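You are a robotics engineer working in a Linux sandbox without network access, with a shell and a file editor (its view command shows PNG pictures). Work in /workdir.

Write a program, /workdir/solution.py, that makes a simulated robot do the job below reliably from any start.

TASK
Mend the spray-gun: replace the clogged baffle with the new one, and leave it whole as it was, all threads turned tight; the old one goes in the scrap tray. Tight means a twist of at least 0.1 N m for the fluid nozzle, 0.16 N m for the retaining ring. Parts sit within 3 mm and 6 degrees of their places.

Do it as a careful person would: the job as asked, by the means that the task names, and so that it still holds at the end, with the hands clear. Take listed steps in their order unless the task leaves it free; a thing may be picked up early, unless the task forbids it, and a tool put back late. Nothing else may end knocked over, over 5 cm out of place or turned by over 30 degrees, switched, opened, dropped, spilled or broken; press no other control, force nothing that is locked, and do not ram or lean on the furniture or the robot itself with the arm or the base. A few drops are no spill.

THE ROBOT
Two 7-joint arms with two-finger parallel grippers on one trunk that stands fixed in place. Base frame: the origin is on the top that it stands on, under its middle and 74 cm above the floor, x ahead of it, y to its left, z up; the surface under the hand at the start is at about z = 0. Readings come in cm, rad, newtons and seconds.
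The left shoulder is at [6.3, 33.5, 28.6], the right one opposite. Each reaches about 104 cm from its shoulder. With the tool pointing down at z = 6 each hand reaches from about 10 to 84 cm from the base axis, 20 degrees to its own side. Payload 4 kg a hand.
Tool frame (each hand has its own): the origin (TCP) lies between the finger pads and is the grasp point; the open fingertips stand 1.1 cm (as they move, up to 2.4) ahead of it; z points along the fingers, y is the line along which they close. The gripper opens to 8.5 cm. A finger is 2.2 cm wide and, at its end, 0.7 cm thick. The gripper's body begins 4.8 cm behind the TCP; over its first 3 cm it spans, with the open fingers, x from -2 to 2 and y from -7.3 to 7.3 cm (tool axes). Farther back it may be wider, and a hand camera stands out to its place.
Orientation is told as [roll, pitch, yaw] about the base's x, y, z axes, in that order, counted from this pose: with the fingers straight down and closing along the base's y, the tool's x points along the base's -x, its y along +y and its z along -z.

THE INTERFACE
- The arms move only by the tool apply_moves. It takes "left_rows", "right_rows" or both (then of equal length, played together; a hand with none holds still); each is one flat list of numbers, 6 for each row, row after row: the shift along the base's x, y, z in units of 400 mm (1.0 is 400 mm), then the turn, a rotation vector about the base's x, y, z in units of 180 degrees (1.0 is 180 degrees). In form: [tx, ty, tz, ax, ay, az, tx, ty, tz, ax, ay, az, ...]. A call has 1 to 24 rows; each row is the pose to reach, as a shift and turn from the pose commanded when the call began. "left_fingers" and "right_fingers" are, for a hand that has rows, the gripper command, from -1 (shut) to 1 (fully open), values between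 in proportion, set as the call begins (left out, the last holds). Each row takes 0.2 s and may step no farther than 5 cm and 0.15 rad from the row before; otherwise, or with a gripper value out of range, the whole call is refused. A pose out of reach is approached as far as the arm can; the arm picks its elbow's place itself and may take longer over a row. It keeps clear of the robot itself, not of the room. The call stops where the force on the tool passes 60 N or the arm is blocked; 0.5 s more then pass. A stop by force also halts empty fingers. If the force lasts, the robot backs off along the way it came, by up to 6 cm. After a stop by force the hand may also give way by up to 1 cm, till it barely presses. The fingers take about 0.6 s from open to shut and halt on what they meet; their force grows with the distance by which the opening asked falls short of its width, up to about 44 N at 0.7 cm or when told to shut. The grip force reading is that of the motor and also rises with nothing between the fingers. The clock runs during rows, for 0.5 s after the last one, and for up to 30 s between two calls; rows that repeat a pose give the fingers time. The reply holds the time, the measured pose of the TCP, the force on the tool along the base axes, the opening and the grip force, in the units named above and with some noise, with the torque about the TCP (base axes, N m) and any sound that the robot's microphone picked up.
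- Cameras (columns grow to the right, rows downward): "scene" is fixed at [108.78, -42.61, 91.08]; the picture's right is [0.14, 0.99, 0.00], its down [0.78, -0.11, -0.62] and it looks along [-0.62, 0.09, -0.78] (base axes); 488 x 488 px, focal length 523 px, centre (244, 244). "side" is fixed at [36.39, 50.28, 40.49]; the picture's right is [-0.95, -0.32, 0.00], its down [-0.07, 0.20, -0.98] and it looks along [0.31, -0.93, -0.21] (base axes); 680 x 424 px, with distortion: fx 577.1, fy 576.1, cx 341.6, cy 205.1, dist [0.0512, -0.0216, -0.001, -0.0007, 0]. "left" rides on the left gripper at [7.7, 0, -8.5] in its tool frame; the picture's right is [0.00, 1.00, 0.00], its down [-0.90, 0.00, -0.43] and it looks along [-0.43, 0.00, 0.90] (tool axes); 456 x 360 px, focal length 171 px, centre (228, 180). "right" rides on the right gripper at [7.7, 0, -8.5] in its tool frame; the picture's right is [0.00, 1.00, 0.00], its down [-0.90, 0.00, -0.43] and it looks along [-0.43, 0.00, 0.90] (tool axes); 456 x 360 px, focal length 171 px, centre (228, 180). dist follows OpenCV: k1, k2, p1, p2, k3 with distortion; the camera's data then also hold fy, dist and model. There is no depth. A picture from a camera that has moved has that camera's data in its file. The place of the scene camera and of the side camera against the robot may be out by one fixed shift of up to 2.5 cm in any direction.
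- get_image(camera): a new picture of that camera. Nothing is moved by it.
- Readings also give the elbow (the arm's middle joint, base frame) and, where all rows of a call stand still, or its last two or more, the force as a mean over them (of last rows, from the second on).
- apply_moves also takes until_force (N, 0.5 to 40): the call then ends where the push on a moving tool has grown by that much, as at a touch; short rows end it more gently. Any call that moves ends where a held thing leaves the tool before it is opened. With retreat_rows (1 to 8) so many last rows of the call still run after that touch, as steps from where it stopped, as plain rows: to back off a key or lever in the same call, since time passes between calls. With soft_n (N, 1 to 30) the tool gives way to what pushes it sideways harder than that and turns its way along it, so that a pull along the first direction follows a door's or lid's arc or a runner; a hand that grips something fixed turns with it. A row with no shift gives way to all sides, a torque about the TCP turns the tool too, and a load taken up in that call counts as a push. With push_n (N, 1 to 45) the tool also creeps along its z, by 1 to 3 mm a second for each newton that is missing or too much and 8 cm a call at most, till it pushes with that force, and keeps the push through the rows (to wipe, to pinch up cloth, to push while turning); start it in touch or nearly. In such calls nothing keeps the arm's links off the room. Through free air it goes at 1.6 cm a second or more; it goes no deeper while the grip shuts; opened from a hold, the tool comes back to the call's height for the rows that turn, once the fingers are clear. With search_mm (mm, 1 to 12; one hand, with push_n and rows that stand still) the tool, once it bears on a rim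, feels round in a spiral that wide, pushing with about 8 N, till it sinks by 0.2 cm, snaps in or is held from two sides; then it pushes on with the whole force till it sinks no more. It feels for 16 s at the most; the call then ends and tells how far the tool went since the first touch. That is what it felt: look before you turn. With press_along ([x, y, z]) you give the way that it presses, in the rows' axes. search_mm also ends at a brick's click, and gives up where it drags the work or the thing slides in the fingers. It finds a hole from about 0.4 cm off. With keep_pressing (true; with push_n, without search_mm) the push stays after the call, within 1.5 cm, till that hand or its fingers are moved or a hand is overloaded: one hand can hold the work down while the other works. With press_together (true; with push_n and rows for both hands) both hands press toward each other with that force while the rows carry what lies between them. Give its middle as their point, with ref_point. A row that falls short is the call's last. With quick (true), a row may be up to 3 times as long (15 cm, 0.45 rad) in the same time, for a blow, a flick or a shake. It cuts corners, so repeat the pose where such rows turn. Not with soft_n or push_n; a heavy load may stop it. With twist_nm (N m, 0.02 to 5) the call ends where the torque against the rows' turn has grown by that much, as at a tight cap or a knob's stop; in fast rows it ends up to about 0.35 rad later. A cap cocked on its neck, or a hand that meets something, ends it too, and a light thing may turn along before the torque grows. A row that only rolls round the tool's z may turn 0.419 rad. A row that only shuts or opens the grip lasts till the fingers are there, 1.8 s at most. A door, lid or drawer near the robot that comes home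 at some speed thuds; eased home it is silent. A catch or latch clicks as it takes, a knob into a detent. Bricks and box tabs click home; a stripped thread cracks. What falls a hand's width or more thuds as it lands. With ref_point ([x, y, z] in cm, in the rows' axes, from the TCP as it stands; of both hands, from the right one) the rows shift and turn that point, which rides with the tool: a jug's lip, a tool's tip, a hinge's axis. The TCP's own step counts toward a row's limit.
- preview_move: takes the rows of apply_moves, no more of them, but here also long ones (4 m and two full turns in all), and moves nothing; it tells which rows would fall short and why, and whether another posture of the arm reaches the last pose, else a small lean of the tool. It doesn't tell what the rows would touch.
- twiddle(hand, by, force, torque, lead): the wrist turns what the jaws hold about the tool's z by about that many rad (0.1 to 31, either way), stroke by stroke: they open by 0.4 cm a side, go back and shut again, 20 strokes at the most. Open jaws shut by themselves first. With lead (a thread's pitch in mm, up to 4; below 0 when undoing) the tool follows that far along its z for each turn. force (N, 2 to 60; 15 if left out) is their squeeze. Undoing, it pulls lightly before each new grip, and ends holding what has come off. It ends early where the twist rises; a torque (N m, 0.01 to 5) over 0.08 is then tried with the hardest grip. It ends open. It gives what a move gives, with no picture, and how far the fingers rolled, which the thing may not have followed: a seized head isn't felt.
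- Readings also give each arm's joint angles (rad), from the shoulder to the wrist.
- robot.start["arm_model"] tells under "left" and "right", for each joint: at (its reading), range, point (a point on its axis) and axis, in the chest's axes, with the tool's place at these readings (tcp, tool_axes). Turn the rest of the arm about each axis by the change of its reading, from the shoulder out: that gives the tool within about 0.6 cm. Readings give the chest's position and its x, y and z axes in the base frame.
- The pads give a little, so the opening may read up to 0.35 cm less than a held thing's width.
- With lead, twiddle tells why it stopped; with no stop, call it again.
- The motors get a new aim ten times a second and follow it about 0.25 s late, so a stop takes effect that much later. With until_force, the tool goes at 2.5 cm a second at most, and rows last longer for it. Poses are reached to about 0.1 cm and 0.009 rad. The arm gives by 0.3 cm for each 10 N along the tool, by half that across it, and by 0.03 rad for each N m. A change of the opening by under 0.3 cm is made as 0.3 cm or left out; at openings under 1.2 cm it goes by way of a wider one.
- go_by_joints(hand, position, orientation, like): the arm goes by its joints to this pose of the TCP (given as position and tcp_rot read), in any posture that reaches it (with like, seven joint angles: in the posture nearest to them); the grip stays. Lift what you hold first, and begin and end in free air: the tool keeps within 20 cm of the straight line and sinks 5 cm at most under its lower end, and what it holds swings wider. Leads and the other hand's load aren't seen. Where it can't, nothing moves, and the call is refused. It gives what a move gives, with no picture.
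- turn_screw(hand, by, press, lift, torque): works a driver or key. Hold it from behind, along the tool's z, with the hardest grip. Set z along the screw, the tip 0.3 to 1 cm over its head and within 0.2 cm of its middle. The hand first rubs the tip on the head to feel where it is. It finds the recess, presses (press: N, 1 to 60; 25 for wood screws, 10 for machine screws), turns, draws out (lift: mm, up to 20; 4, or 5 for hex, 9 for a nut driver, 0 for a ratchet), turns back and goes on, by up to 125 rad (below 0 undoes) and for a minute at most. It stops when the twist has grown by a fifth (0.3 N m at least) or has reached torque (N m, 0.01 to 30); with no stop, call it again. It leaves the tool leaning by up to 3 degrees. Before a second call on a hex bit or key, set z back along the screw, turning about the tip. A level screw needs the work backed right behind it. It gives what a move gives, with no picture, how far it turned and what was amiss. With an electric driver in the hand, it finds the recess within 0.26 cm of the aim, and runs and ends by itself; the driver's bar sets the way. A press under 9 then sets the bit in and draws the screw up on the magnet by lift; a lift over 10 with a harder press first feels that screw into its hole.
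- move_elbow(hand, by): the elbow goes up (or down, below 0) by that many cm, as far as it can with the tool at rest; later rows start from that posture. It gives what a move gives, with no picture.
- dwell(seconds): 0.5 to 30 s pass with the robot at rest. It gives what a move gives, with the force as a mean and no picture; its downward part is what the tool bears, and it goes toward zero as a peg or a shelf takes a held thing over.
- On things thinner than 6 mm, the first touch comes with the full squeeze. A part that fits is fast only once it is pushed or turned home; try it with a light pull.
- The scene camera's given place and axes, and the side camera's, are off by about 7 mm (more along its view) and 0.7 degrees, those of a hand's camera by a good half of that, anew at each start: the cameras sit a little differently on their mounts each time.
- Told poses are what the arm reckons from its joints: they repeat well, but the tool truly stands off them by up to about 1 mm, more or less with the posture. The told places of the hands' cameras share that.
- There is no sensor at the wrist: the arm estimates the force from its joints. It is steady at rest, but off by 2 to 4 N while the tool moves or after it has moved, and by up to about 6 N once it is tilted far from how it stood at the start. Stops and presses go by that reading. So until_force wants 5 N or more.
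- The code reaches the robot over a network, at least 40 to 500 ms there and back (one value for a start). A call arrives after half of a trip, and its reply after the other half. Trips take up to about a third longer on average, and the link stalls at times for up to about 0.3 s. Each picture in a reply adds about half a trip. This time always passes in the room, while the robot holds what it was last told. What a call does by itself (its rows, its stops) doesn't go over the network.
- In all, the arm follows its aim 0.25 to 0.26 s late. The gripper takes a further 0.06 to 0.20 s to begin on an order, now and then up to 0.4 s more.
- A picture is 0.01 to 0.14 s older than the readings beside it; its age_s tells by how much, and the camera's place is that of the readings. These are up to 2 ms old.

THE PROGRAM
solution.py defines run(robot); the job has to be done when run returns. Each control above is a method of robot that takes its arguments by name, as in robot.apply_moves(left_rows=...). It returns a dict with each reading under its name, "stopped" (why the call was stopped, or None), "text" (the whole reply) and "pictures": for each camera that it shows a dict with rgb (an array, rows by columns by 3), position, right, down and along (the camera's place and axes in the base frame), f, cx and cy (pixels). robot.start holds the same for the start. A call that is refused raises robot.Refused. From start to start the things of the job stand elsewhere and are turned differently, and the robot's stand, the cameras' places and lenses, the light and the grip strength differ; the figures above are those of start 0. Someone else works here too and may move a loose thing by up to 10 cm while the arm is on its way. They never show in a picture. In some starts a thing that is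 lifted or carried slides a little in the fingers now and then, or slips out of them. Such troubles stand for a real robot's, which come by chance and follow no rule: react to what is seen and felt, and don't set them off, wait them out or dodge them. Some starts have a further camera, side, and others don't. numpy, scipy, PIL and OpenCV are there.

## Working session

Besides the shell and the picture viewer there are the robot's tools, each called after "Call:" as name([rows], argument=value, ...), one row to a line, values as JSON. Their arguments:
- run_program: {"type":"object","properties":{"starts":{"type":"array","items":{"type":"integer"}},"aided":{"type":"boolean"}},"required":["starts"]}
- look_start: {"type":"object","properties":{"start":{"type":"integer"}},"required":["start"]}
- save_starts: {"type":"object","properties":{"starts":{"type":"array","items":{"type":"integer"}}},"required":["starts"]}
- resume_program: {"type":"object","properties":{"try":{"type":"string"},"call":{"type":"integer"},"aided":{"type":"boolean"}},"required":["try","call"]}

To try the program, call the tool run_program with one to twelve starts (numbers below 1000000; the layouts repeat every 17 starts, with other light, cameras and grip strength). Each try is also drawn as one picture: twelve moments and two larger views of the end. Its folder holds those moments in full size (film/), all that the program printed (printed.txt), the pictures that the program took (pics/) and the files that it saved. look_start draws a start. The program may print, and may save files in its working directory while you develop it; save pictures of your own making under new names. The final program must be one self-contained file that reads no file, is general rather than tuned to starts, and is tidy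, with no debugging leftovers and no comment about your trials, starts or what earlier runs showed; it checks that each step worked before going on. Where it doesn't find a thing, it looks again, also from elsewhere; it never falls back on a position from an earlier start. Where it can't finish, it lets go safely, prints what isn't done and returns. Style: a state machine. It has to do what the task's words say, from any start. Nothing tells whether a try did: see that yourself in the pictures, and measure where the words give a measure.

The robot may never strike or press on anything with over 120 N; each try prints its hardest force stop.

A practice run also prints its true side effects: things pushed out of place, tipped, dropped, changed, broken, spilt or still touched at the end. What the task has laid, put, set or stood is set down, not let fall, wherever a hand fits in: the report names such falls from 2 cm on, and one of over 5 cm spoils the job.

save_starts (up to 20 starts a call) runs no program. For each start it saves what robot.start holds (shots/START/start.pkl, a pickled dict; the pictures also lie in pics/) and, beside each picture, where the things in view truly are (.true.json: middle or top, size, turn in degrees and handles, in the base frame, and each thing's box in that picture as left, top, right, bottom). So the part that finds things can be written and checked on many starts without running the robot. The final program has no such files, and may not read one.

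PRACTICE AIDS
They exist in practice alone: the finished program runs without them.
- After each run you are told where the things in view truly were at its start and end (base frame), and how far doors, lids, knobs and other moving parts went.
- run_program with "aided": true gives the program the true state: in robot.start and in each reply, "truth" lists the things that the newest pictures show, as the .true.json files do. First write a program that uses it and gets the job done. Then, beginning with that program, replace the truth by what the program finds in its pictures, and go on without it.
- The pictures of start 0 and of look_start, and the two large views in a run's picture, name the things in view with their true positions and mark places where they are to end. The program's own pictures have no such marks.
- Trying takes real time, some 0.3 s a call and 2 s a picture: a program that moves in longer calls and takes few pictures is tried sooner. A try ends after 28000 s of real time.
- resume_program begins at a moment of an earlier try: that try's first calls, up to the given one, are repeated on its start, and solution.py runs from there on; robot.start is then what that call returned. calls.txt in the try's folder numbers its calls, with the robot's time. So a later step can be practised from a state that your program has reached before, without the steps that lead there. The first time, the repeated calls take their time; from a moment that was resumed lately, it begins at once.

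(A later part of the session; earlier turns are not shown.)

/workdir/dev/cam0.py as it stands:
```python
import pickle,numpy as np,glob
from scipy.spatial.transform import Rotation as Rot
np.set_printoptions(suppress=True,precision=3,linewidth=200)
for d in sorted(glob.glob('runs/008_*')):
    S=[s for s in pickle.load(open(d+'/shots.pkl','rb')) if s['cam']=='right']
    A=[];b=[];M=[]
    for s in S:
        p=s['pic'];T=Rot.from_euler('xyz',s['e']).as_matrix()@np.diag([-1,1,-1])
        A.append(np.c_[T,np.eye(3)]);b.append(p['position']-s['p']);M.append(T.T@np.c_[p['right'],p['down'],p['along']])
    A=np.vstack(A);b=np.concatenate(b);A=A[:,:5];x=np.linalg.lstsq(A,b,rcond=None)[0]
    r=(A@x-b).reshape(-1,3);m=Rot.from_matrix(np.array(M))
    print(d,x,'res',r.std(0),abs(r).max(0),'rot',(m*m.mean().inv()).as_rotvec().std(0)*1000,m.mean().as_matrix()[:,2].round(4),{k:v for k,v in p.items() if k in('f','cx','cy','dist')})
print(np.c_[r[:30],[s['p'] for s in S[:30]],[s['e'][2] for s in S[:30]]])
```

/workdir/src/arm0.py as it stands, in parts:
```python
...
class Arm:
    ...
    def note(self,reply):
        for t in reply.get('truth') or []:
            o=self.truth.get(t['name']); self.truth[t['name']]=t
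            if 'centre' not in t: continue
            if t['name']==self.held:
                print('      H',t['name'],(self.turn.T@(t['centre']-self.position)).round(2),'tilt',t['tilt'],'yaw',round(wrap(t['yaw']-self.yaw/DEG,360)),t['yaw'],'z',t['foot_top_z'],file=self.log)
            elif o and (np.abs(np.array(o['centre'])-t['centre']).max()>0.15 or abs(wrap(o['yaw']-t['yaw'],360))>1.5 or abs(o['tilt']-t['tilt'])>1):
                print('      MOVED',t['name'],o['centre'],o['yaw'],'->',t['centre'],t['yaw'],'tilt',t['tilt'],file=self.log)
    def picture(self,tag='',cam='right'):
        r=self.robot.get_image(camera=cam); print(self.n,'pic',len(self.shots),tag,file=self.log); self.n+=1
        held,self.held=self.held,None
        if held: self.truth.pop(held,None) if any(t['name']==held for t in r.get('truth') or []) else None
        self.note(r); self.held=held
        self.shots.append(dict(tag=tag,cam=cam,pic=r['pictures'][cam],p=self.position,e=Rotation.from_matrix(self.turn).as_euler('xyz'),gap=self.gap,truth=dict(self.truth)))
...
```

View /workdir/view/a.png

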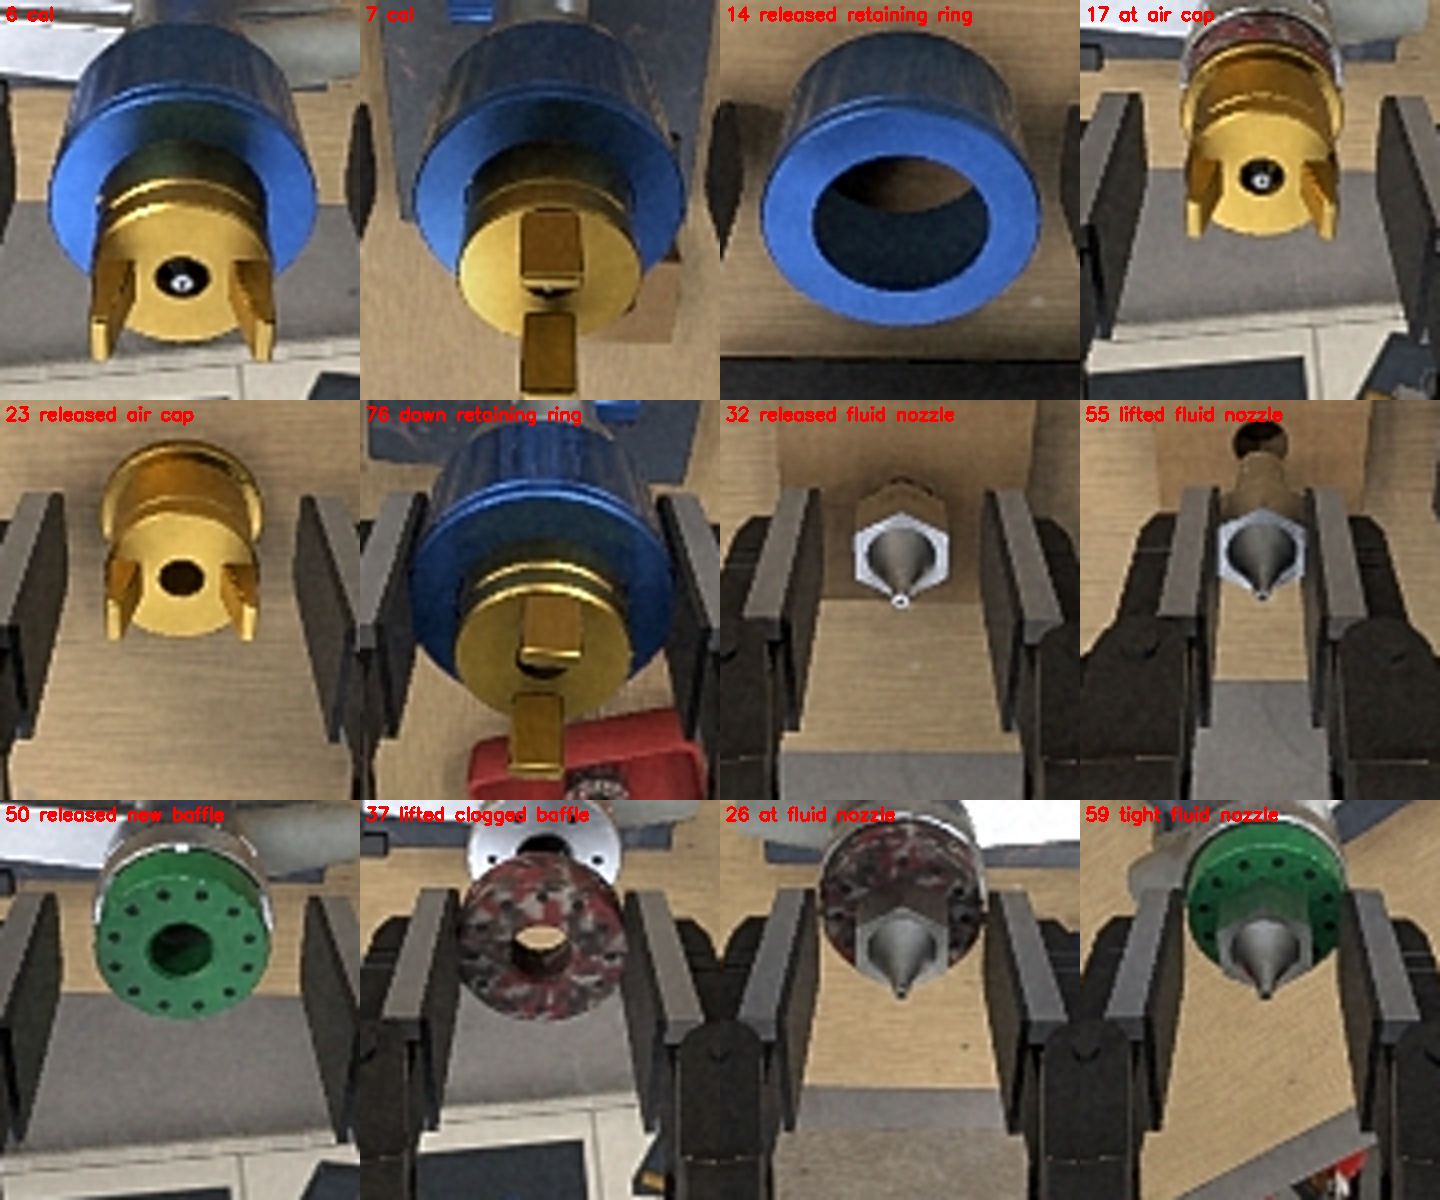

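```bash
cd /workdir && cat > src/see0.py <<'E'
import cv2
import numpy as np
from scipy.optimize import least_squares
from scipy.spatial import ConvexHull
from scipy.spatial.transform import Rotation
DEG = np.pi / 180
UP = np.array([0.0, 0.0, 1.0])
def spin(vector):
    return Rotation.from_rotvec(vector).as_matrix()
def wrap(a, period=2 * np.pi):
    return (a + period / 2) % period - period / 2
def unit(v):
    return v / (np.linalg.norm(v, axis=-1, keepdims=True) + 1e-12)

class Pose:
    def __init__(self, place, turn=np.eye(3)):
        self.place, self.turn = np.array(place, float), np.array(turn, float)
    def __matmul__(self, other):
        return Pose(self.carry(other.place), self.turn @ other.turn)
    def carry(self, points):
        return np.asarray(points) @ self.turn.T + self.place
    def inverse(self):
        return Pose(-self.turn.T @ self.place, self.turn.T)
    @property
    def yaw(self):
        return np.arctan2(self.turn[1, 0] - self.turn[0, 1], self.turn[0, 0] + self.turn[1, 1])
    @property
    def tilt(self):
        return np.arccos(min(self.turn[2, 2], 1.0))
def upright(place, yaw=0.0):
    return Pose(place, spin(UP * yaw))

def circle(z, radius, count, phase=0.0):
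    a = np.arange(count) * 2 * np.pi / count + phase
    return np.c_[radius * np.cos(a), radius * np.sin(a), np.full(count, z)]
def rectangle(x0, x1, half, z):
    return np.array([[x0, -half, z], [x1, -half, z], [x1, half, z], [x0, half, z]], float)

class Shape:
    def __init__(self, outer=(), inner=(), prisms=(), rims=None, grain=0.15):
        self.outer, self.inner = np.reshape(outer, (-1, 2)), np.reshape(inner, (-1, 2))
        self.grain = grain
        self.faces = [ConvexHull(np.vstack(p)).equations for p in prisms]
        self.creases = []
        for z, radius in [*outer, *inner] if rims is None else rims:
            points = circle(z, radius, max(12, int(2 * np.pi * radius / grain)))
            self.creases.append(np.c_[points, unit(np.cross(UP, points))])
        for foot, top in prisms:
            for i in range(len(foot)):
                self.creases += [self.line(foot[i - 1], foot[i]), self.line(top[i - 1], top[i]), self.line(foot[i], top[i])]
        z = np.vstack(self.creases)[:, 2]
        self.middle = UP * (z.min() + z.max()) / 2
    def line(self, a, b):
        count = max(1, int(np.linalg.norm(b - a) / self.grain))
        share = (np.arange(count)[:, None] + 0.5) / count
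        return np.c_[a + (b - a) * share, np.tile(unit(b - a), (count, 1))]
    def contains(self, p):
        inside = np.zeros(p.shape[:-1], bool)
        radius = np.hypot(p[..., 0], p[..., 1])
        if len(self.outer):
            inside |= radius < np.interp(p[..., 2], *self.outer.T, left=0, right=0) - 0.02
        for faces in self.faces:
            inside |= (p @ faces[:, :3].T + faces[:, 3] < -0.02).all(-1)
        if len(self.inner):
            inside &= radius > np.interp(p[..., 2], *self.inner.T, left=-1, right=-1) + 0.02
        return inside
    def edges(self, eye):
        edges = list(self.creases)
        for (z0, r0), (z1, r1) in zip(self.outer, self.outer[1:]):
            if z1 - z0 > self.grain:
                share = (r0 + (r1 - r0) * (eye[2] - z0) / (z1 - z0)) / np.hypot(*eye[:2])
                if abs(share) < 1:
                    for side in (-1, 1):
                        a = np.arctan2(eye[1], eye[0]) + side * np.arccos(share)
                        edges.append(self.line(circle(z0, r0, 1, a)[0], circle(z1, r1, 1, a)[0]))
        edges = np.vstack(edges)
        return edges[~self.hides(edges[:, :3], eye)]
    def hides(self, points, eye):
        rays = points[:, None] + unit(eye - points)[:, None] * np.arange(1, 40)[:, None] * self.grain
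        return self.contains(rays).any(1)

class View:
    def __init__(self, picture, hand=None, gap=None, mount=np.zeros(6)):
        self.rgb = picture["rgb"]
        self.told = Pose(picture["position"], np.c_[picture["right"], picture["down"], picture["along"]])
        self.focal = picture["f"]
        self.centre = np.array([picture["cx"], picture["cy"]]) - 0.5
        self.hand, self.gap = hand, gap
        self.mount(mount)
        image = cv2.GaussianBlur(np.sqrt(self.rgb.astype(np.float32) + 10), (0, 0), SIG)
        image = cv2.resize(image, None, fx=2, fy=2, interpolation=cv2.INTER_CUBIC)
        dy, dx = np.gradient(image, 0.5, axis=(0, 1))
        energy = (dx * dx + dy * dy).sum(2) + 1e-6
        weight = np.log1p(energy / FLOOR**2) / 2 / energy
        self.field = np.dstack([(dy * dy - dx * dx).sum(2) * weight, -2 * (dx * dy).sum(2) * weight])
        self.fields = {0: self.field}
    def mount(self, error):
        self.camera = self.told @ Pose(error[:3], spin(error[3:]))
    def project(self, points):
        q = (points - self.camera.place) @ self.camera.turn
        return self.focal * q[..., :2] / np.maximum(q[..., 2:], 0.1) + self.centre
    def ground(self, pixels, z):
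        pixels = np.asarray(pixels, float)
        rays = np.concatenate([(pixels - self.centre) / self.focal, np.ones_like(pixels[..., :1])], -1) @ self.camera.turn.T
        return self.camera.place + rays * ((z - self.camera.place[2]) / rays[..., 2:])
    def shows(self, points):
        pixels = self.project(points)
        shown = ((pixels > 1) & (pixels < np.array(self.rgb.shape[1::-1]) - 2)).all(-1)
        if self.hand:
            into = self.hand.inverse()
            eye, points = into.carry(self.camera.place), into.carry(points)
            tip = np.interp(self.gap, [0, 4, 6, 8.5], [2.4, 2.2, 1.85, 1.1])
            for x in np.linspace(-1.15, 1.15, 7):
                share = (x - eye[0]) / np.maximum(points[..., 0] - eye[0], 1e-3)
                crossing = eye + (points - eye) * share[..., None]
                aside, above = np.abs(crossing[..., 1]) - self.gap / 2, crossing[..., 2] + tip
                shown &= ~((share < 1) & (aside > 0.05) & (above > 0) & (aside < np.interp(above, [3.2, 6], [0.8, 5])))
        return shown
    def blurred(self, blur):
        if blur not in self.fields:
            self.fields[blur] = cv2.GaussianBlur(self.field, (0, 0), 2 * blur)
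        return self.fields[blur]
    def match(self, points, tangents, blur=0):
        pixels = self.project(points)
        way = unit(self.project(points + 0.01 * tangents) - pixels)
        found = cv2.remap(self.blurred(blur), (2 * pixels + 0.5).astype(np.float32), None, cv2.INTER_LINEAR)
        return found[..., 0] * (way[..., 0] ** 2 - way[..., 1] ** 2) + found[..., 1] * 2 * way[..., 0] * way[..., 1]
    def edges(self, shape, pose):
        edges = shape.edges(pose.inverse().carry(self.camera.place))
        return edges[self.shows(pose.carry(edges[:, :3]))]
SIG, FLOOR = 0.6, 0.3
def fit(shape, pose, views, ways, blurs=(2, 2, 1, 1, 0, 0, 0, 0, 0, 0), count=160):
    random = np.random.default_rng(0)
    ways = np.array(ways, float)
    mean, spread = np.zeros(len(ways)), np.eye(len(ways))
    best, middle = pose, pose.carry(shape.middle)
    for index, blur in enumerate(blurs):
        if index % 3 == 0:
            outlines = [view.edges(shape, best) for view in views]
        trials = np.vstack([mean, random.multivariate_normal(mean, spread, count*(3 if index==0 else 1))])
        moves = trials @ ways
        turns = spin(moves[:, 3:]) @ pose.turn
        places = middle + moves[:, :3] - turns @ shape.middle
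        across = turns.transpose(0, 2, 1)
        scores = np.hstack([view.match(e[:, :3] @ across + places[:, None], e[:, 3:] @ across, blur) for view, e in zip(views, outlines) if len(e)]).mean(1)
        order = np.argsort(0.004 * (trials**2).sum(1) - scores)[: count // 8]
        best = Pose(places[order[0]], turns[order[0]])
        weights = np.log(len(order) + 1) - np.log(np.arange(1, len(order) + 1))
        new = np.average(trials[order], 0, weights)
        spread = 0.8 * np.cov(trials[order].T, aweights=weights) + 0.2 * spread + .3*np.outer(new-mean,new-mean)
        mean = new
    return best, scores[order[0]]
def ways(*sizes):
    return np.diag(np.array(sizes, float))[np.array(sizes) > 0]
E
cat > dev/p.py <<'E'
import sys,pickle,glob,time; sys.path.insert(0,'src')
from see0 import *
import see0
np.set_printoptions(suppress=True,precision=3,linewidth=200)
def load(run):
    S=pickle.load(open(f'runs/{run}/shots.pkl','rb'))
    for s in S:
        if isinstance(s['truth'],list): s['truth']={t['name']:t for t in s['truth']}
    return S
def view(s,mount=np.zeros(6)):
    return View(s['pic'],Pose(s['p'],Rotation.from_euler('xyz',s['e']).as_matrix()),s.get('gap',8.5),mount)
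def tpose(s,name):
    t=s['truth'][name]; return upright([*t['centre'][:2],t['foot_top_z'][0]],t['yaw']*DEG)
def overlay(v,shape,pose,half=45,k=4,text='',draw=True):
    c=v.project(pose.carry(shape.middle)); o=c-half
    M=np.array([[k,0,-o[0]*k],[0,k,-o[1]*k]])
    im=cv2.warpAffine(v.rgb[:,:,::-1].copy(),M,(int(2*half*k),int(2*half*k)),flags=cv2.INTER_CUBIC)
    if draw:
      for q in (v.project(pose.carry(v.edges(shape,pose)[:,:3]))-o)*k:
        cv2.circle(im,(int(q[0]*16),int(q[1]*16)),12,(255,0,255),-1,cv2.LINE_AA,4)
    cv2.putText(im,text,(3,14),0,.45,(0,0,0),3);cv2.putText(im,text,(3,14),0,.45,(0,255,255),1)
    return im
def montage(ims,width=1500,name='view/a.png'):
    h=max(i.shape[0] for i in ims);w=max(i.shape[1] for i in ims)
    ims=[np.pad(i,((0,h-i.shape[0]),(0,w-i.shape[1]),(0,0))) for i in ims]
    n=min(len(ims),max(1,width//w))
    while len(ims)%n: ims.append(ims[0]*0)
    cv2.imwrite(name,np.vstack([np.hstack(ims[j:j+n]) for j in range(0,len(ims),n)]))
RUNS=[f'008_start{n}' for n in (0,7,8,9,10,13)]
E
cat > dev/p1.py <<'E'
from p import *
def horns(z,top,x0=.7,x1=1.25,t0=1.0,t1=1.2,h0=.42,h1=.38): return [(rectangle(s*x0,s*x1,h0,z),rectangle(s*t0,s*t1,h1,top)) for s in (-1,1)]
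HEAD=Shape([(0,2.2),(2.5,2.2),(2.6,2.1),(2.601,1.35),(4.0,1.35),(4.1,1.25)],[(3.6,.35),(4.1,.35)],horns(4.1,5.1),rims=[(0,2.2),(2.6,2.1),(2.6,1.4),(4.1,1.25),(4.1,.35)])
ims=[]
for run in RUNS:
    S=load(run); V=[view(s) for s in S[:9]]; P=[];t0=time.time()
    for s,v in zip(S,V):
        p,sc=fit(HEAD,tpose(s,'retaining ring'),[v],ways(.4,.4,.3,0,0,5*DEG)); P.append(p)
        if len(P) in (1,4,7,8): ims.append(overlay(v,HEAD,p,text=f'{run} {sc:.2f}'))
    g=tpose(S[0],'retaining ring').place
    print(run,time.time()-t0); print(np.array([[*(v.told.turn.T@(p.place-g)),p.yaw/DEG] for p,v in zip(P,V)]).T)
montage(ims[:16])
E
cd /workdir && python dev/p1.py
```

```text
008_start0 0.8550319671630859
[[  0.479   0.364   0.493   0.6     0.377   0.317   0.451   0.434   0.294]
 [  0.021   0.019   0.016   0.21    0.248   0.29    0.126   0.026  -0.028]
 [  0.241   0.329   0.138   0.215   0.125   0.22    0.313   0.341   0.517]
 [135.852 134.318 135.09  134.021 135.039 134.534 133.027 135.106 134.623]]
008_start7 0.7707126140594482
[[ -0.013  -0.02    0.342   0.156  -0.232  -0.243   0.229   0.264  -0.102]
 [ -0.242  -0.248  -0.118   0.221  -0.002   0.008   0.213  -0.141  -0.054]
 [ -0.082  -0.141  -0.168  -0.047  -0.028  -0.013  -0.12   -0.349  -0.213]
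 [137.442 133.865 134.404 132.481 136.518 134.569 134.382 133.954 134.784]]
008_start8 0.8071091175079346
[[  0.086   0.076  -0.019  -0.042   0.05    0.031  -0.033  -0.025   0.099]
 [ -0.248  -0.23   -0.212  -0.269  -0.261  -0.246  -0.275  -0.215  -0.204]
 [  0.163   0.183   0.216   0.267   0.035   0.157   0.238   0.224   0.279]
 [137.759 134.734 134.424 133.823 134.204 131.931 133.55  134.159 133.224]]
008_start9 0.7770161628723145
[[ -0.167  -0.165  -0.236  -0.343  -0.232  -0.265  -0.334  -0.238  -0.173]
 [  0.207   0.181   0.237   0.169   0.098   0.114   0.167   0.229   0.2  ]
 [  0.195   0.34    0.293   0.359   0.161   0.235   0.371   0.256   0.393]
 [138.032 132.275 134.966 134.613 134.261 135.549 134.792 134.795 135.555]]
008_start10 0.7655715942382812
[[ -0.206  -0.116  -0.188  -0.056   0.021   0.021  -0.062  -0.125  -0.134]
 [  0.365   0.301   0.236   0.167   0.235   0.248   0.177   0.232   0.333]
 [ -0.097   0.001  -0.163  -0.065  -0.108  -0.07   -0.122  -0.015   0.031]
 [136.322 134.249 134.875 132.822 135.242 134.478 133.437 135.218 135.203]]
008_start13 0.7843060493469238
[[ -0.14   -0.151  -0.095  -0.201  -0.255  -0.251  -0.202  -0.096  -0.194]
 [ -0.263  -0.247  -0.188  -0.136  -0.188  -0.179  -0.11   -0.186  -0.24 ]
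 [ -0.117  -0.088  -0.221  -0.018  -0.001  -0.111  -0.121  -0.272  -0.057]
 [135.817 134.876 134.147 135.549 137.293 134.377 134.596 134.788 134.991]]
```

View /workdir/view/a.png

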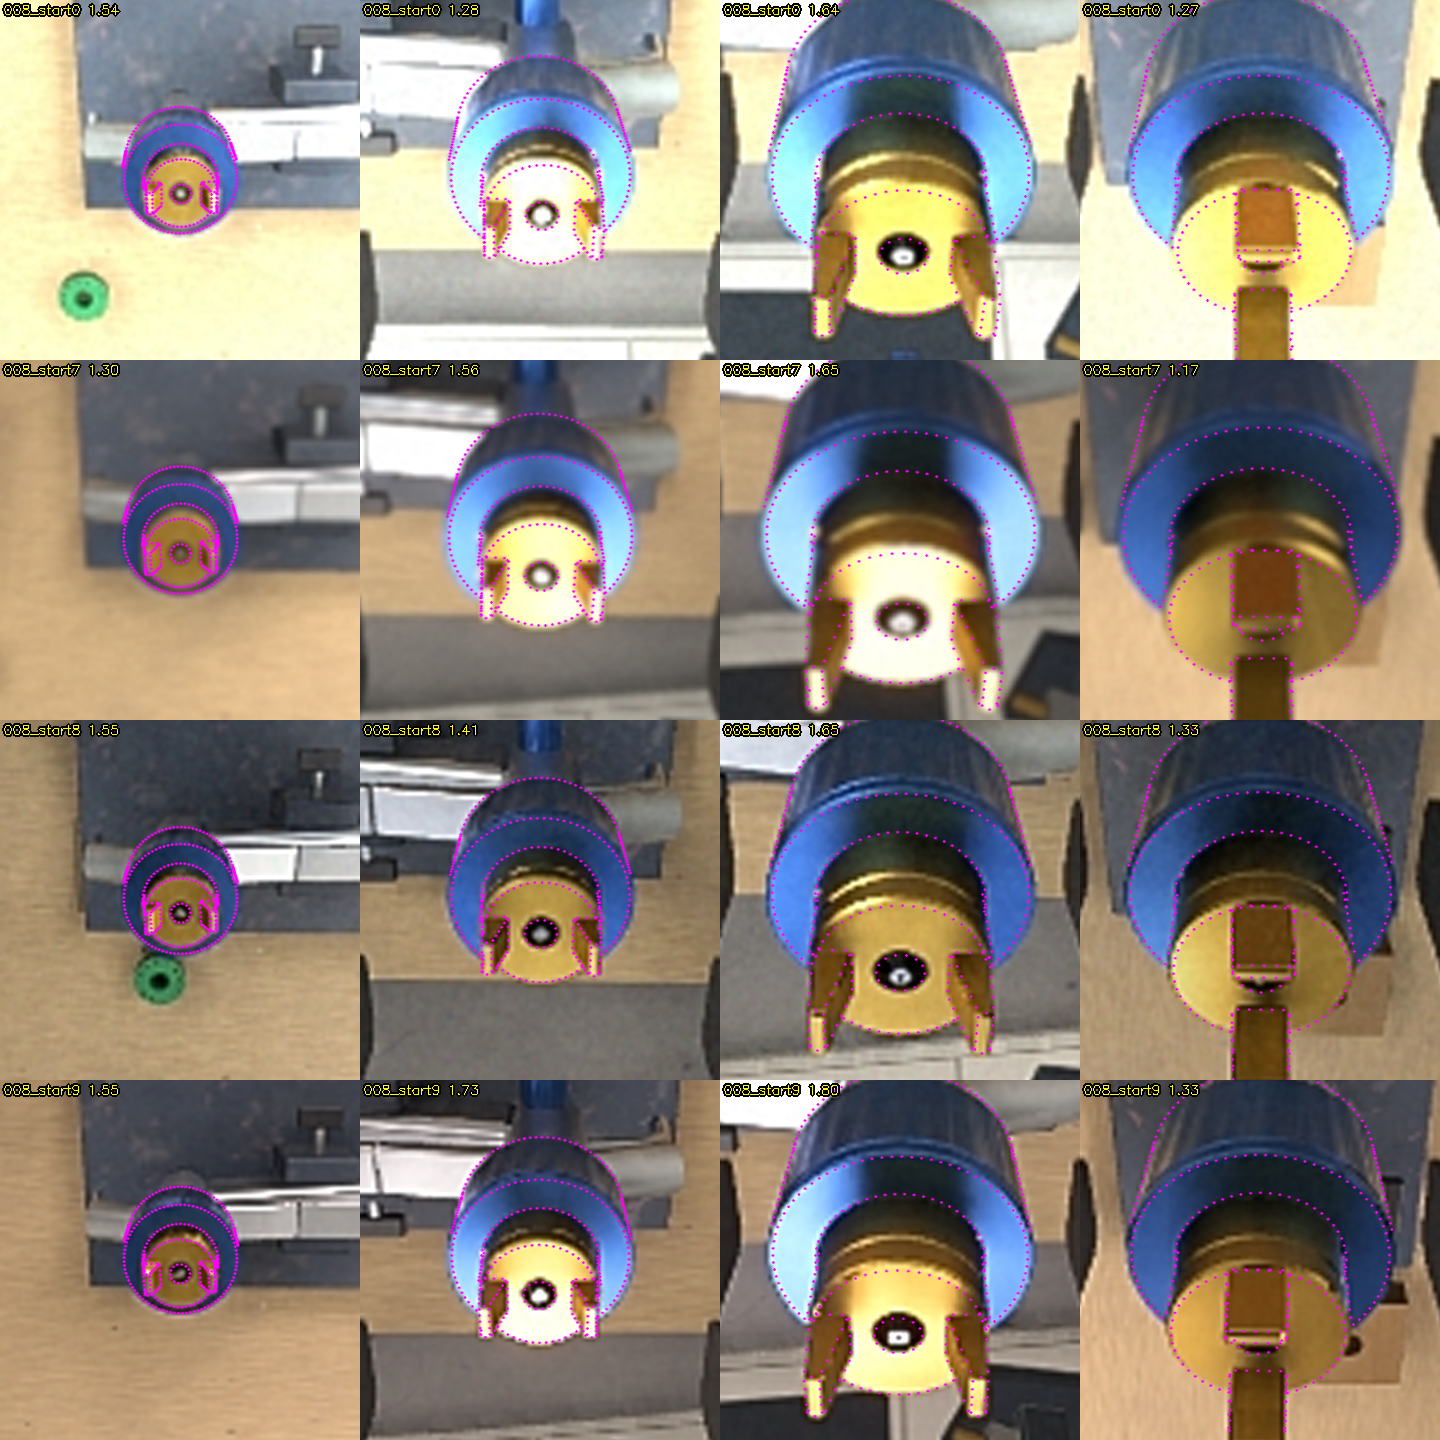

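```bash
cd /workdir && cat >> dev/p.py <<'E'
def calibrate(V,P,mid=3.0,z=13.4):
    seen=[v.camera.inverse().carry(p.carry(UP*mid)) for v,p in zip(V,P)]
    def res(x):
        r=[x[:3]/.25,x[3:6]/.005]
        for v,q in zip(V,seen):
            v.mount(x[:6]); e=v.camera.inverse().carry([*x[6:],z+mid])
            r+=[(e[:2]/e[2]-q[:2]/q[2])*v.focal/.3,[(e[2]/q[2]-1)/(.0006*q[2])]]
        return np.concatenate(r)
    o=least_squares(res,np.r_[np.zeros(6),P[-1].place[:2]],loss='soft_l1'); res(o.x)
    return o.x,o.fun
E
cat > dev/p2.py <<'E'
from p import *
def horns(d,z,top): return [(rectangle(s*d['x0'],s*d['x1'],d['h0'],z),rectangle(s*d['t0'],s*d['t1'],d['h1'],top)) for s in (-1,1)]
D=dict(x0=.7,x1=1.25,t0=1.0,t1=1.2,h0=.42,h1=.38,R=2.2,Rb=2.2,Rt=2.1,Ri=1.4,C=1.35,Ct=1.25,Ch=.35,zc=4.1,zt=5.1)
def head(d): return Shape([(0,d['R']),(2.5,d['R']),(2.6,d['Rt']),(2.601,d['C']),(d['zc']-.1,d['C']),(d['zc'],d['Ct'])],[(3.6,d['Ch']),(d['zc'],d['Ch'])],horns(d,d['zc'],d['zt']),rims=[(0,d['R']),(2.6,d['Rt']),(2.6,d['Ri']),(d['zc'],d['Ct']),(d['zc'],d['Ch'])])
data={}
for run in RUNS:
    S=load(run)[:9]; data[run]=([view(s) for s in S],[tpose(s,'retaining ring') for s in S])
cal={}
for it in range(3):
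    H=head(D)
    for run,(V,P) in data.items():
        P[:]=[fit(H,p,[v],ways(.4,.4,.3,0,0,5*DEG)*(1 if it==0 else .3))[0] for v,p in zip(V,P)]
        Q=[v.camera.inverse()@p for v,p in zip(V,P)]
        x,r=calibrate(V,P); cal[run]=x
        P[:]=[v.camera@q for v,q in zip(V,Q)]
        print(run,x,'res',r[6:].reshape(-1,3).std(0),'yaw',np.mean([p.yaw for p in P[1:]])/DEG,np.std([p.yaw for p in P[1:]])/DEG)
        P[:]=[fit(H,upright([*x[6:],13.4],135*DEG),[v],ways(.03,.03,0,0,0,0),blurs=(0,0,0))[0] for v in V]
    def total(d):
        H=head(d); t=[]
        for V,P in data.values():
            for v,p in zip(V[1:],P[1:]):
                e=v.edges(H,p); t.append(v.match(p.carry(e[None,:,:3]),e[None,:,3:]@p.turn.T).mean())
        return np.mean(t)
    for k in D:
        if k=='Rb': continue
        ds=np.array([-.06,-.03,0,.03,.06]); t=np.array([total({**D,k:D[k]+d}) for d in ds]); w=np.exp((t-t.max())/(np.ptp(t)*.15+1e-9))
        D[k]=round(D[k]+np.average(ds,weights=w),3)
    print({k:float(x) for k,x in D.items()},total(D))
pickle.dump(cal,open('dev/cal.pkl','wb'))
E
time python dev/p2.py; python dev/cam0.py | head -6 | cut -c1-80
```

```text
008_start0 [ -0.239  -0.079  -0.313   0.001  -0.013  -0.002  54.125 -37.217] res [0.905 3.822 1.479] yaw 134.22342188453007 0.6563948967249974
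008_start7 [  0.02   -0.008   0.162  -0.001  -0.005  -0.002  53.992 -37.358] res [1.906 3.968 1.109] yaw 134.34589796781265 1.050502739072477
008_start8 [ -0.005   0.225  -0.211  -0.002  -0.001  -0.     54.089 -37.046] res [0.774 1.052 0.531] yaw 133.75980520223135 0.823630260054434
008_start9 [  0.249  -0.163  -0.296   0.001  -0.     -0.001  54.043 -37.045] res [0.414 0.738 0.754] yaw 134.6332344786443 0.9709345738700492
008_start10 [  0.037  -0.226   0.054   0.001   0.004   0.001  50.675 -33.559] res [1.092 0.679 0.52 ] yaw 134.4694440588556 0.8430030473020175
008_start13 [  0.19    0.159   0.13   -0.002  -0.001  -0.001  54.035 -37.144] res [0.514 0.768 1.076] yaw 135.11254730986752 0.9250879509730727
{'x0': 0.692, 'x1': 1.229, 't0': 0.967, 't1': 1.193, 'h0': 0.392, 'h1': 0.398, 'R': 2.167, 'Rb': 2.2, 'Rt': 2.14, 'Ri': 1.381, 'C': 1.342, 'Ct': 1.296, 'Ch': 0.387, 'zc': 4.07, 'zt': 5.076} 1.5132082115894212
008_start0 [ -0.243  -0.072  -0.336   0.001  -0.013  -0.002  54.125 -37.217] res [0.946 3.372 0.92 ] yaw 135.31209216873893 0.5425132443382659
008_start7 [  0.017  -0.008   0.191  -0.002  -0.005  -0.002  53.992 -37.358] res [1.988 3.708 0.557] yaw 134.46252561638988 0.429523707274683
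008_start8 [  0.005   0.212  -0.207  -0.002  -0.002  -0.001  54.093 -37.046] res [1.105 1.035 0.629] yaw 134.57120519753914 0.5093406636184521
008_start9 [  0.246  -0.19   -0.309  -0.001  -0.     -0.001  54.044 -37.044] res [0.578 0.614 0.247] yaw 134.69587202011368 0.7003746686081503
008_start10 [  0.042  -0.23    0.085   0.001   0.004   0.001  50.68  -33.559] res [0.96  0.461 0.481] yaw 134.611875191529 0.6650121046965646
008_start13 [  0.183   0.145   0.146  -0.002  -0.001  -0.001  54.033 -37.147] res [0.574 0.809 0.629] yaw 135.24183399302865 0.4892056649747504
{'x0': 0.692, 'x1': 1.234, 't0': 0.961, 't1': 1.197, 'h0': 0.382, 'h1': 0.399, 'R': 2.162, 'Rb': 2.2, 'Rt': 2.151, 'Ri': 1.382, 'C': 1.346, 'Ct': 1.302, 'Ch': 0.39, 'zc': 4.063, 'zt': 5.07} 1.5335341087212464
008_start0 [ -0.245  -0.084  -0.344   0.001  -0.013  -0.002  54.124 -37.216] res [1.    3.292 0.78 ] yaw 135.32782762378403 0.4065530414241644
008_start7 [  0.015  -0.014   0.192  -0.002  -0.005  -0.002  53.992 -37.356] res [1.999 3.635 0.55 ] yaw 134.61371360257021 0.4272432043666301
008_start8 [  0.004   0.204  -0.21   -0.003  -0.002  -0.001  54.094 -37.047] res [1.144 1.001 0.656] yaw 134.64293468902883 0.4901709374351809
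008_start9 [  0.244  -0.201  -0.316  -0.002  -0.     -0.001  54.046 -37.042] res [0.576 0.583 0.289] yaw 135.0020606099826 0.7961445440392758
008_start10 [  0.046  -0.238   0.084   0.001   0.003   0.001  50.682 -33.558] res [1.007 0.416 0.519] yaw 134.48613349861049 0.6686310924846941
008_start13 [  0.185   0.14    0.153  -0.003  -0.     -0.001  54.035 -37.147] res [0.616 0.816 0.601] yaw 135.3370308362639 0.5880077729086324
{'x0': 0.694, 'x1': 1.232, 't0': 0.957, 't1': 1.199, 'h0': 0.38, 'h1': 0.398, 'R': 2.162, 'Rb': 2.2, 'Rt': 2.153, 'Ri': 1.384, 'C': 1.349, 'Ct': 1.304, 'Ch': 0.389, 'zc': 4.057, 'zt': 5.065} 1.5337325115686948
runs/008_start0 [ 7.682 -0.006 -8.368  0.091 -0.064] res [0.025 0.028 0.03 ] [0.
runs/008_start10 [ 7.687 -0.006 -8.36   0.118  0.019] res [0.019 0.021 0.019] [0
runs/008_start13 [ 7.685 -0.002 -8.397 -0.058 -0.049] res [0.019 0.023 0.024] [0
runs/008_start7 [ 7.689 -0.009 -8.367 -0.063 -0.079] res [0.026 0.032 0.029] [0.
runs/008_start8 [ 7.688 -0.002 -8.373 -0.015  0.095] res [0.018 0.021 0.02 ] [0.
runs/008_start9 [ 7.678  0.001 -8.374 -0.037  0.089] res [0.023 0.026 0.025] [0.
real	0m47.119s
user	0m45.757s
sys	0m1.728s
```

```bash
cd /workdir && cat >> dev/p.py <<'E'
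def horns(z,top): return [(rectangle(s*.69,s*1.23,.39,z),rectangle(s*.96,s*1.2,.39,top)) for s in (-1,1)]
HEAD=Shape([(0,2.16),(2.6,2.16),(2.601,1.35),(3.96,1.35),(4.06,1.3)],[(3.6,.39),(4.06,.39)],horns(4.06,5.07),rims=[(0,2.16),(2.6,2.15),(2.6,1.385),(4.06,1.3),(4.06,.39)])
E
cat > dev/p3.py <<'E'
from p import *
for run in RUNS+['007_start2','007_start3','007_start4','007_start6','005_start5']:
    S=[s for s in load(run) if s['cam']=='right'][:9 if run<'009' and run>'008' else 6]; V=[view(s) for s in S]
    P=[fit(HEAD,tpose(S[0],'retaining ring'),[v],ways(.4,.4,.3,0,0,5*DEG))[0] for v,s in zip(V,S)]
    Q=[v.camera.inverse()@p for v,p in zip(V,P)]
    x,r=calibrate(V,P); print(run,x)
    G=np.array([v.ground(v.project((v.camera@q).carry(UP*3)),16.4)[:2]-x[6:] for v,q in zip(V,Q)])
    print(G.T)
    if run[-2:] in('t0','t7'):
      print('e',np.array([s['e'] for s in S]).T)
      print('cam-tcp',np.array([v.told.place-v.hand.carry([-7.685,0,8.37]) for v in V]).T)
      print([s['pic'].get('age_s') for s in S])
E
python dev/p3.py; head -24 runs/008_start7/log.txt | cut -c1-200
```

```text
008_start0 [ -0.241  -0.075  -0.332   0.001  -0.013  -0.002  54.128 -37.213]
[[-0.046 -0.02   0.002 -0.012  0.055  0.14  -0.002  0.018 -0.11 ]
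 [-0.034  0.008  0.022 -0.094 -0.064 -0.12   0.034  0.001 -0.099]]
e [[ 0.002  0.002 -0.002 -0.005  0.003  0.004  0.    -0.003  0.   ]
 [ 0.002  0.    -0.005  0.004 -0.     0.002 -0.002 -0.002 -0.004]
 [ 0.786  0.784  2.355 -2.358 -0.78  -0.786 -2.358  2.358  0.785]]
cam-tcp [[ 0.037  0.04   0.105  0.12   0.091  0.063  0.104  0.142  0.15 ]
 [-0.113 -0.042 -0.038 -0.111 -0.047 -0.072 -0.146  0.004 -0.104]
 [ 0.015 -0.02  -0.021 -0.041  0.01   0.025  0.035  0.005 -0.059]]
[0.031, 0.04, 0.043, 0.048, 0.031, 0.044, 0.042, 0.023, 0.033]
008_start7 [  0.021  -0.016   0.195  -0.002  -0.005  -0.002  53.991 -37.358]
[[ 0.013 -0.02  -0.025 -0.006 -0.089 -0.08   0.07   0.004  0.183]
 [-0.002  0.02  -0.034 -0.007  0.056  0.077 -0.077  0.015  0.147]]
e [[-0.002 -0.002  0.     0.004  0.004  0.001 -0.003  0.    -0.005]
 [-0.002 -0.002  0.     0.     0.002  0.002  0.     0.002  0.   ]
 [ 0.784  0.784  2.356 -2.353 -0.787 -0.792 -2.363  2.347  0.78 ]]
cam-tcp [[-0.075 -0.095 -0.083 -0.053 -0.033 -0.118 -0.039  0.008 -0.037]
 [-0.074 -0.084 -0.065 -0.055 -0.037 -0.102 -0.089 -0.088 -0.135]
 [ 0.005 -0.015 -0.04   0.01  -0.015  0.025  0.01  -0.025  0.   ]]
[0.025, 0.029, 0.04, 0.047, 0.017, 0.029, 0.042, 0.045, 0.029]
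008_start8 [  0.004   0.21   -0.188  -0.002  -0.002  -0.001  54.094 -37.046]
[[-0.035 -0.021  0.002 -0.006  0.025  0.034  0.012  0.051 -0.04 ]
 [-0.013  0.013  0.01   0.005 -0.037 -0.049  0.008 -0.031  0.039]]
008_start9 [  0.254  -0.2    -0.304  -0.001  -0.001  -0.001  54.048 -37.041]
[[ 0.002 -0.002 -0.022 -0.001  0.009  0.002  0.025 -0.011  0.011]
 [ 0.002 -0.007 -0.01   0.017  0.009 -0.014  0.025 -0.003  0.002]]
008_start10 [  0.046  -0.234   0.09    0.001   0.003   0.001  50.683 -33.56 ]
[[ 0.055 -0.013 -0.01   0.015  0.004  0.004 -0.013 -0.019  0.029]
 [-0.022 -0.006  0.015  0.01   0.039 -0.001 -0.    -0.014 -0.022]]
008_start13 [  0.185   0.136   0.158  -0.003  -0.     -0.001  54.038 -37.147]
[[-0.017 -0.013  0.067  0.018  0.015  0.012 -0.014 -0.045 -0.013]
 [ 0.029 -0.001  0.021  0.025 -0.01   0.002 -0.004  0.011 -0.03 ]]
007_start2 [  0.212   0.351  -0.051  -0.002  -0.002  -0.002  54.175 -37.18 ]
[[-0.001 -0.011 -0.012 -0.001  0.007  0.012]
 [-0.011  0.003 -0.009 -0.003 -0.003  0.01 ]]
007_start3 [  0.087  -0.311   0.259   0.001  -0.007  -0.002  54.002 -37.112]
[[-0.019 -0.022 -0.009  0.03   0.021 -0.003]
 [ 0.031 -0.033  0.005  0.022 -0.03   0.008]]
007_start4 [  0.121   0.287  -0.193   0.     -0.001  -0.001  54.034 -36.984]
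[[-0.036  0.01  -0.002  0.016  0.002 -0.007]
 [ 0.039 -0.022  0.02   0.016 -0.011 -0.006]]
007_start6 [  0.031   0.411  -0.73    0.002   0.002   0.001  54.014 -36.984]
[[ 0.008  0.033 -0.009 -0.006 -0.006 -0.005]
 [ 0.013 -0.003 -0.005  0.018  0.001 -0.008]]
005_start5 [ -0.076   0.255   0.425   0.001  -0.011  -0.002  57.874 -40.605]
[[ 0.014 -0.008  0.    -0.001 -0.001  0.006]
 [ 0.022  0.001 -0.015  0.005 -0.001  0.001]]
0 [start] t=0.0 p=[30.86, -44.76, 42.92] yaw=-0.5 F=[0.0, 0.0, 0.0] Mz=0.0 gap=8.53 gf=0.1 q7=-2.642
2 [move] t=5.4 p=[54.1, -37.17, 32.02] yaw=44.9 F=[2.0, 0.0, 2.3] Mz=0.1 gap=8.53 gf=0.2 q7=-2.506
3 pic 0 over
4 [move] t=8.2 p=[54.13, -37.02, 21.56] yaw=44.9 F=[1.1, -0.3, 0.1] Mz=0.07 gap=6.24 gf=0.1 q7=-2.578
5 pic 1 cal
6 [move] t=12.1 p=[54.11, -37.16, 21.54] yaw=135.0 F=[1.8, 2.0, 0.5] Mz=-0.06 gap=6.24 gf=0.1 q7=-1.218
7 pic 2 cal
8 [move] t=16.0 p=[54.05, -37.11, 21.48] yaw=225.2 F=[2.9, -0.1, 0.7] Mz=0.0 gap=6.24 gf=0.0 q7=0.148
9 pic 3 cal
10 [move] t=19.8 p=[54.1, -37.1, 21.52] yaw=314.9 F=[1.9, 0.5, 1.4] Mz=0.13 gap=6.24 gf=0.1 q7=1.569
11 pic 4 cal
12 [move] t=21.9 p=[54.13, -37.1, 15.92] yaw=314.6 F=[1.3, 2.4, 1.3] Mz=0.17 gap=6.2 gf=0.0 q7=1.522
13 pic 5 cal
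14 [roll -90] t=24.2 p=[54.12, -37.02, 16.01] yaw=224.6 F=[2.6, 0.9, 0.3] Mz=-0.06 gap=6.24 gf=0.0 q7=0.557
15 pic 6 cal
16 [roll -90] t=26.5 p=[54.09, -37.05, 16.0] yaw=134.5 F=[-0.4, -0.1, 2.0] Mz=0.02 gap=6.24 gf=0.1 q7=-0.333
17 pic 7 cal
18 [roll -90] t=29.2 p=[54.1, -37.04, 15.95] yaw=44.7 F=[2.6, 1.5, -0.5] Mz=0.07 gap=6.2 gf=0.1 q7=-1.525
19 pic 8 cal
20 [roll -25] t=30.9 p=[54.14, -37.06, 16.03] yaw=19.8 F=[1.5, 1.7, -0.5] Mz=0.09 gap=6.2 gf=0.0 q7=-1.918
21 [fingers 0] t=32.8 p=[54.16, -37.24, 16.06] yaw=19.9 F=[4.7, -0.4, 0.2] Mz=0.08 gap=4.4 gf=43.1 q7=-1.911
22 [roll 300] t=37.8 p=[53.98, -37.26, 16.02] yaw=319.7 F=[-1.6, -3.4, -1.8] Mz=-0.05 gap=4.4 gf=42.5 q7=1.759
      H retaining ring [-0.02  0.2  -1.22] tilt 0 yaw 115 75.0 z [13.5, 16.1]
23 [fingers 5.6] t=39.4 p=[53.98, -37.26, 16.02] yaw=319.9 F=[2.1, 0.2, 0.2] Mz=-0.01 gap=5.6 gf=0.0 q7=1.765
```

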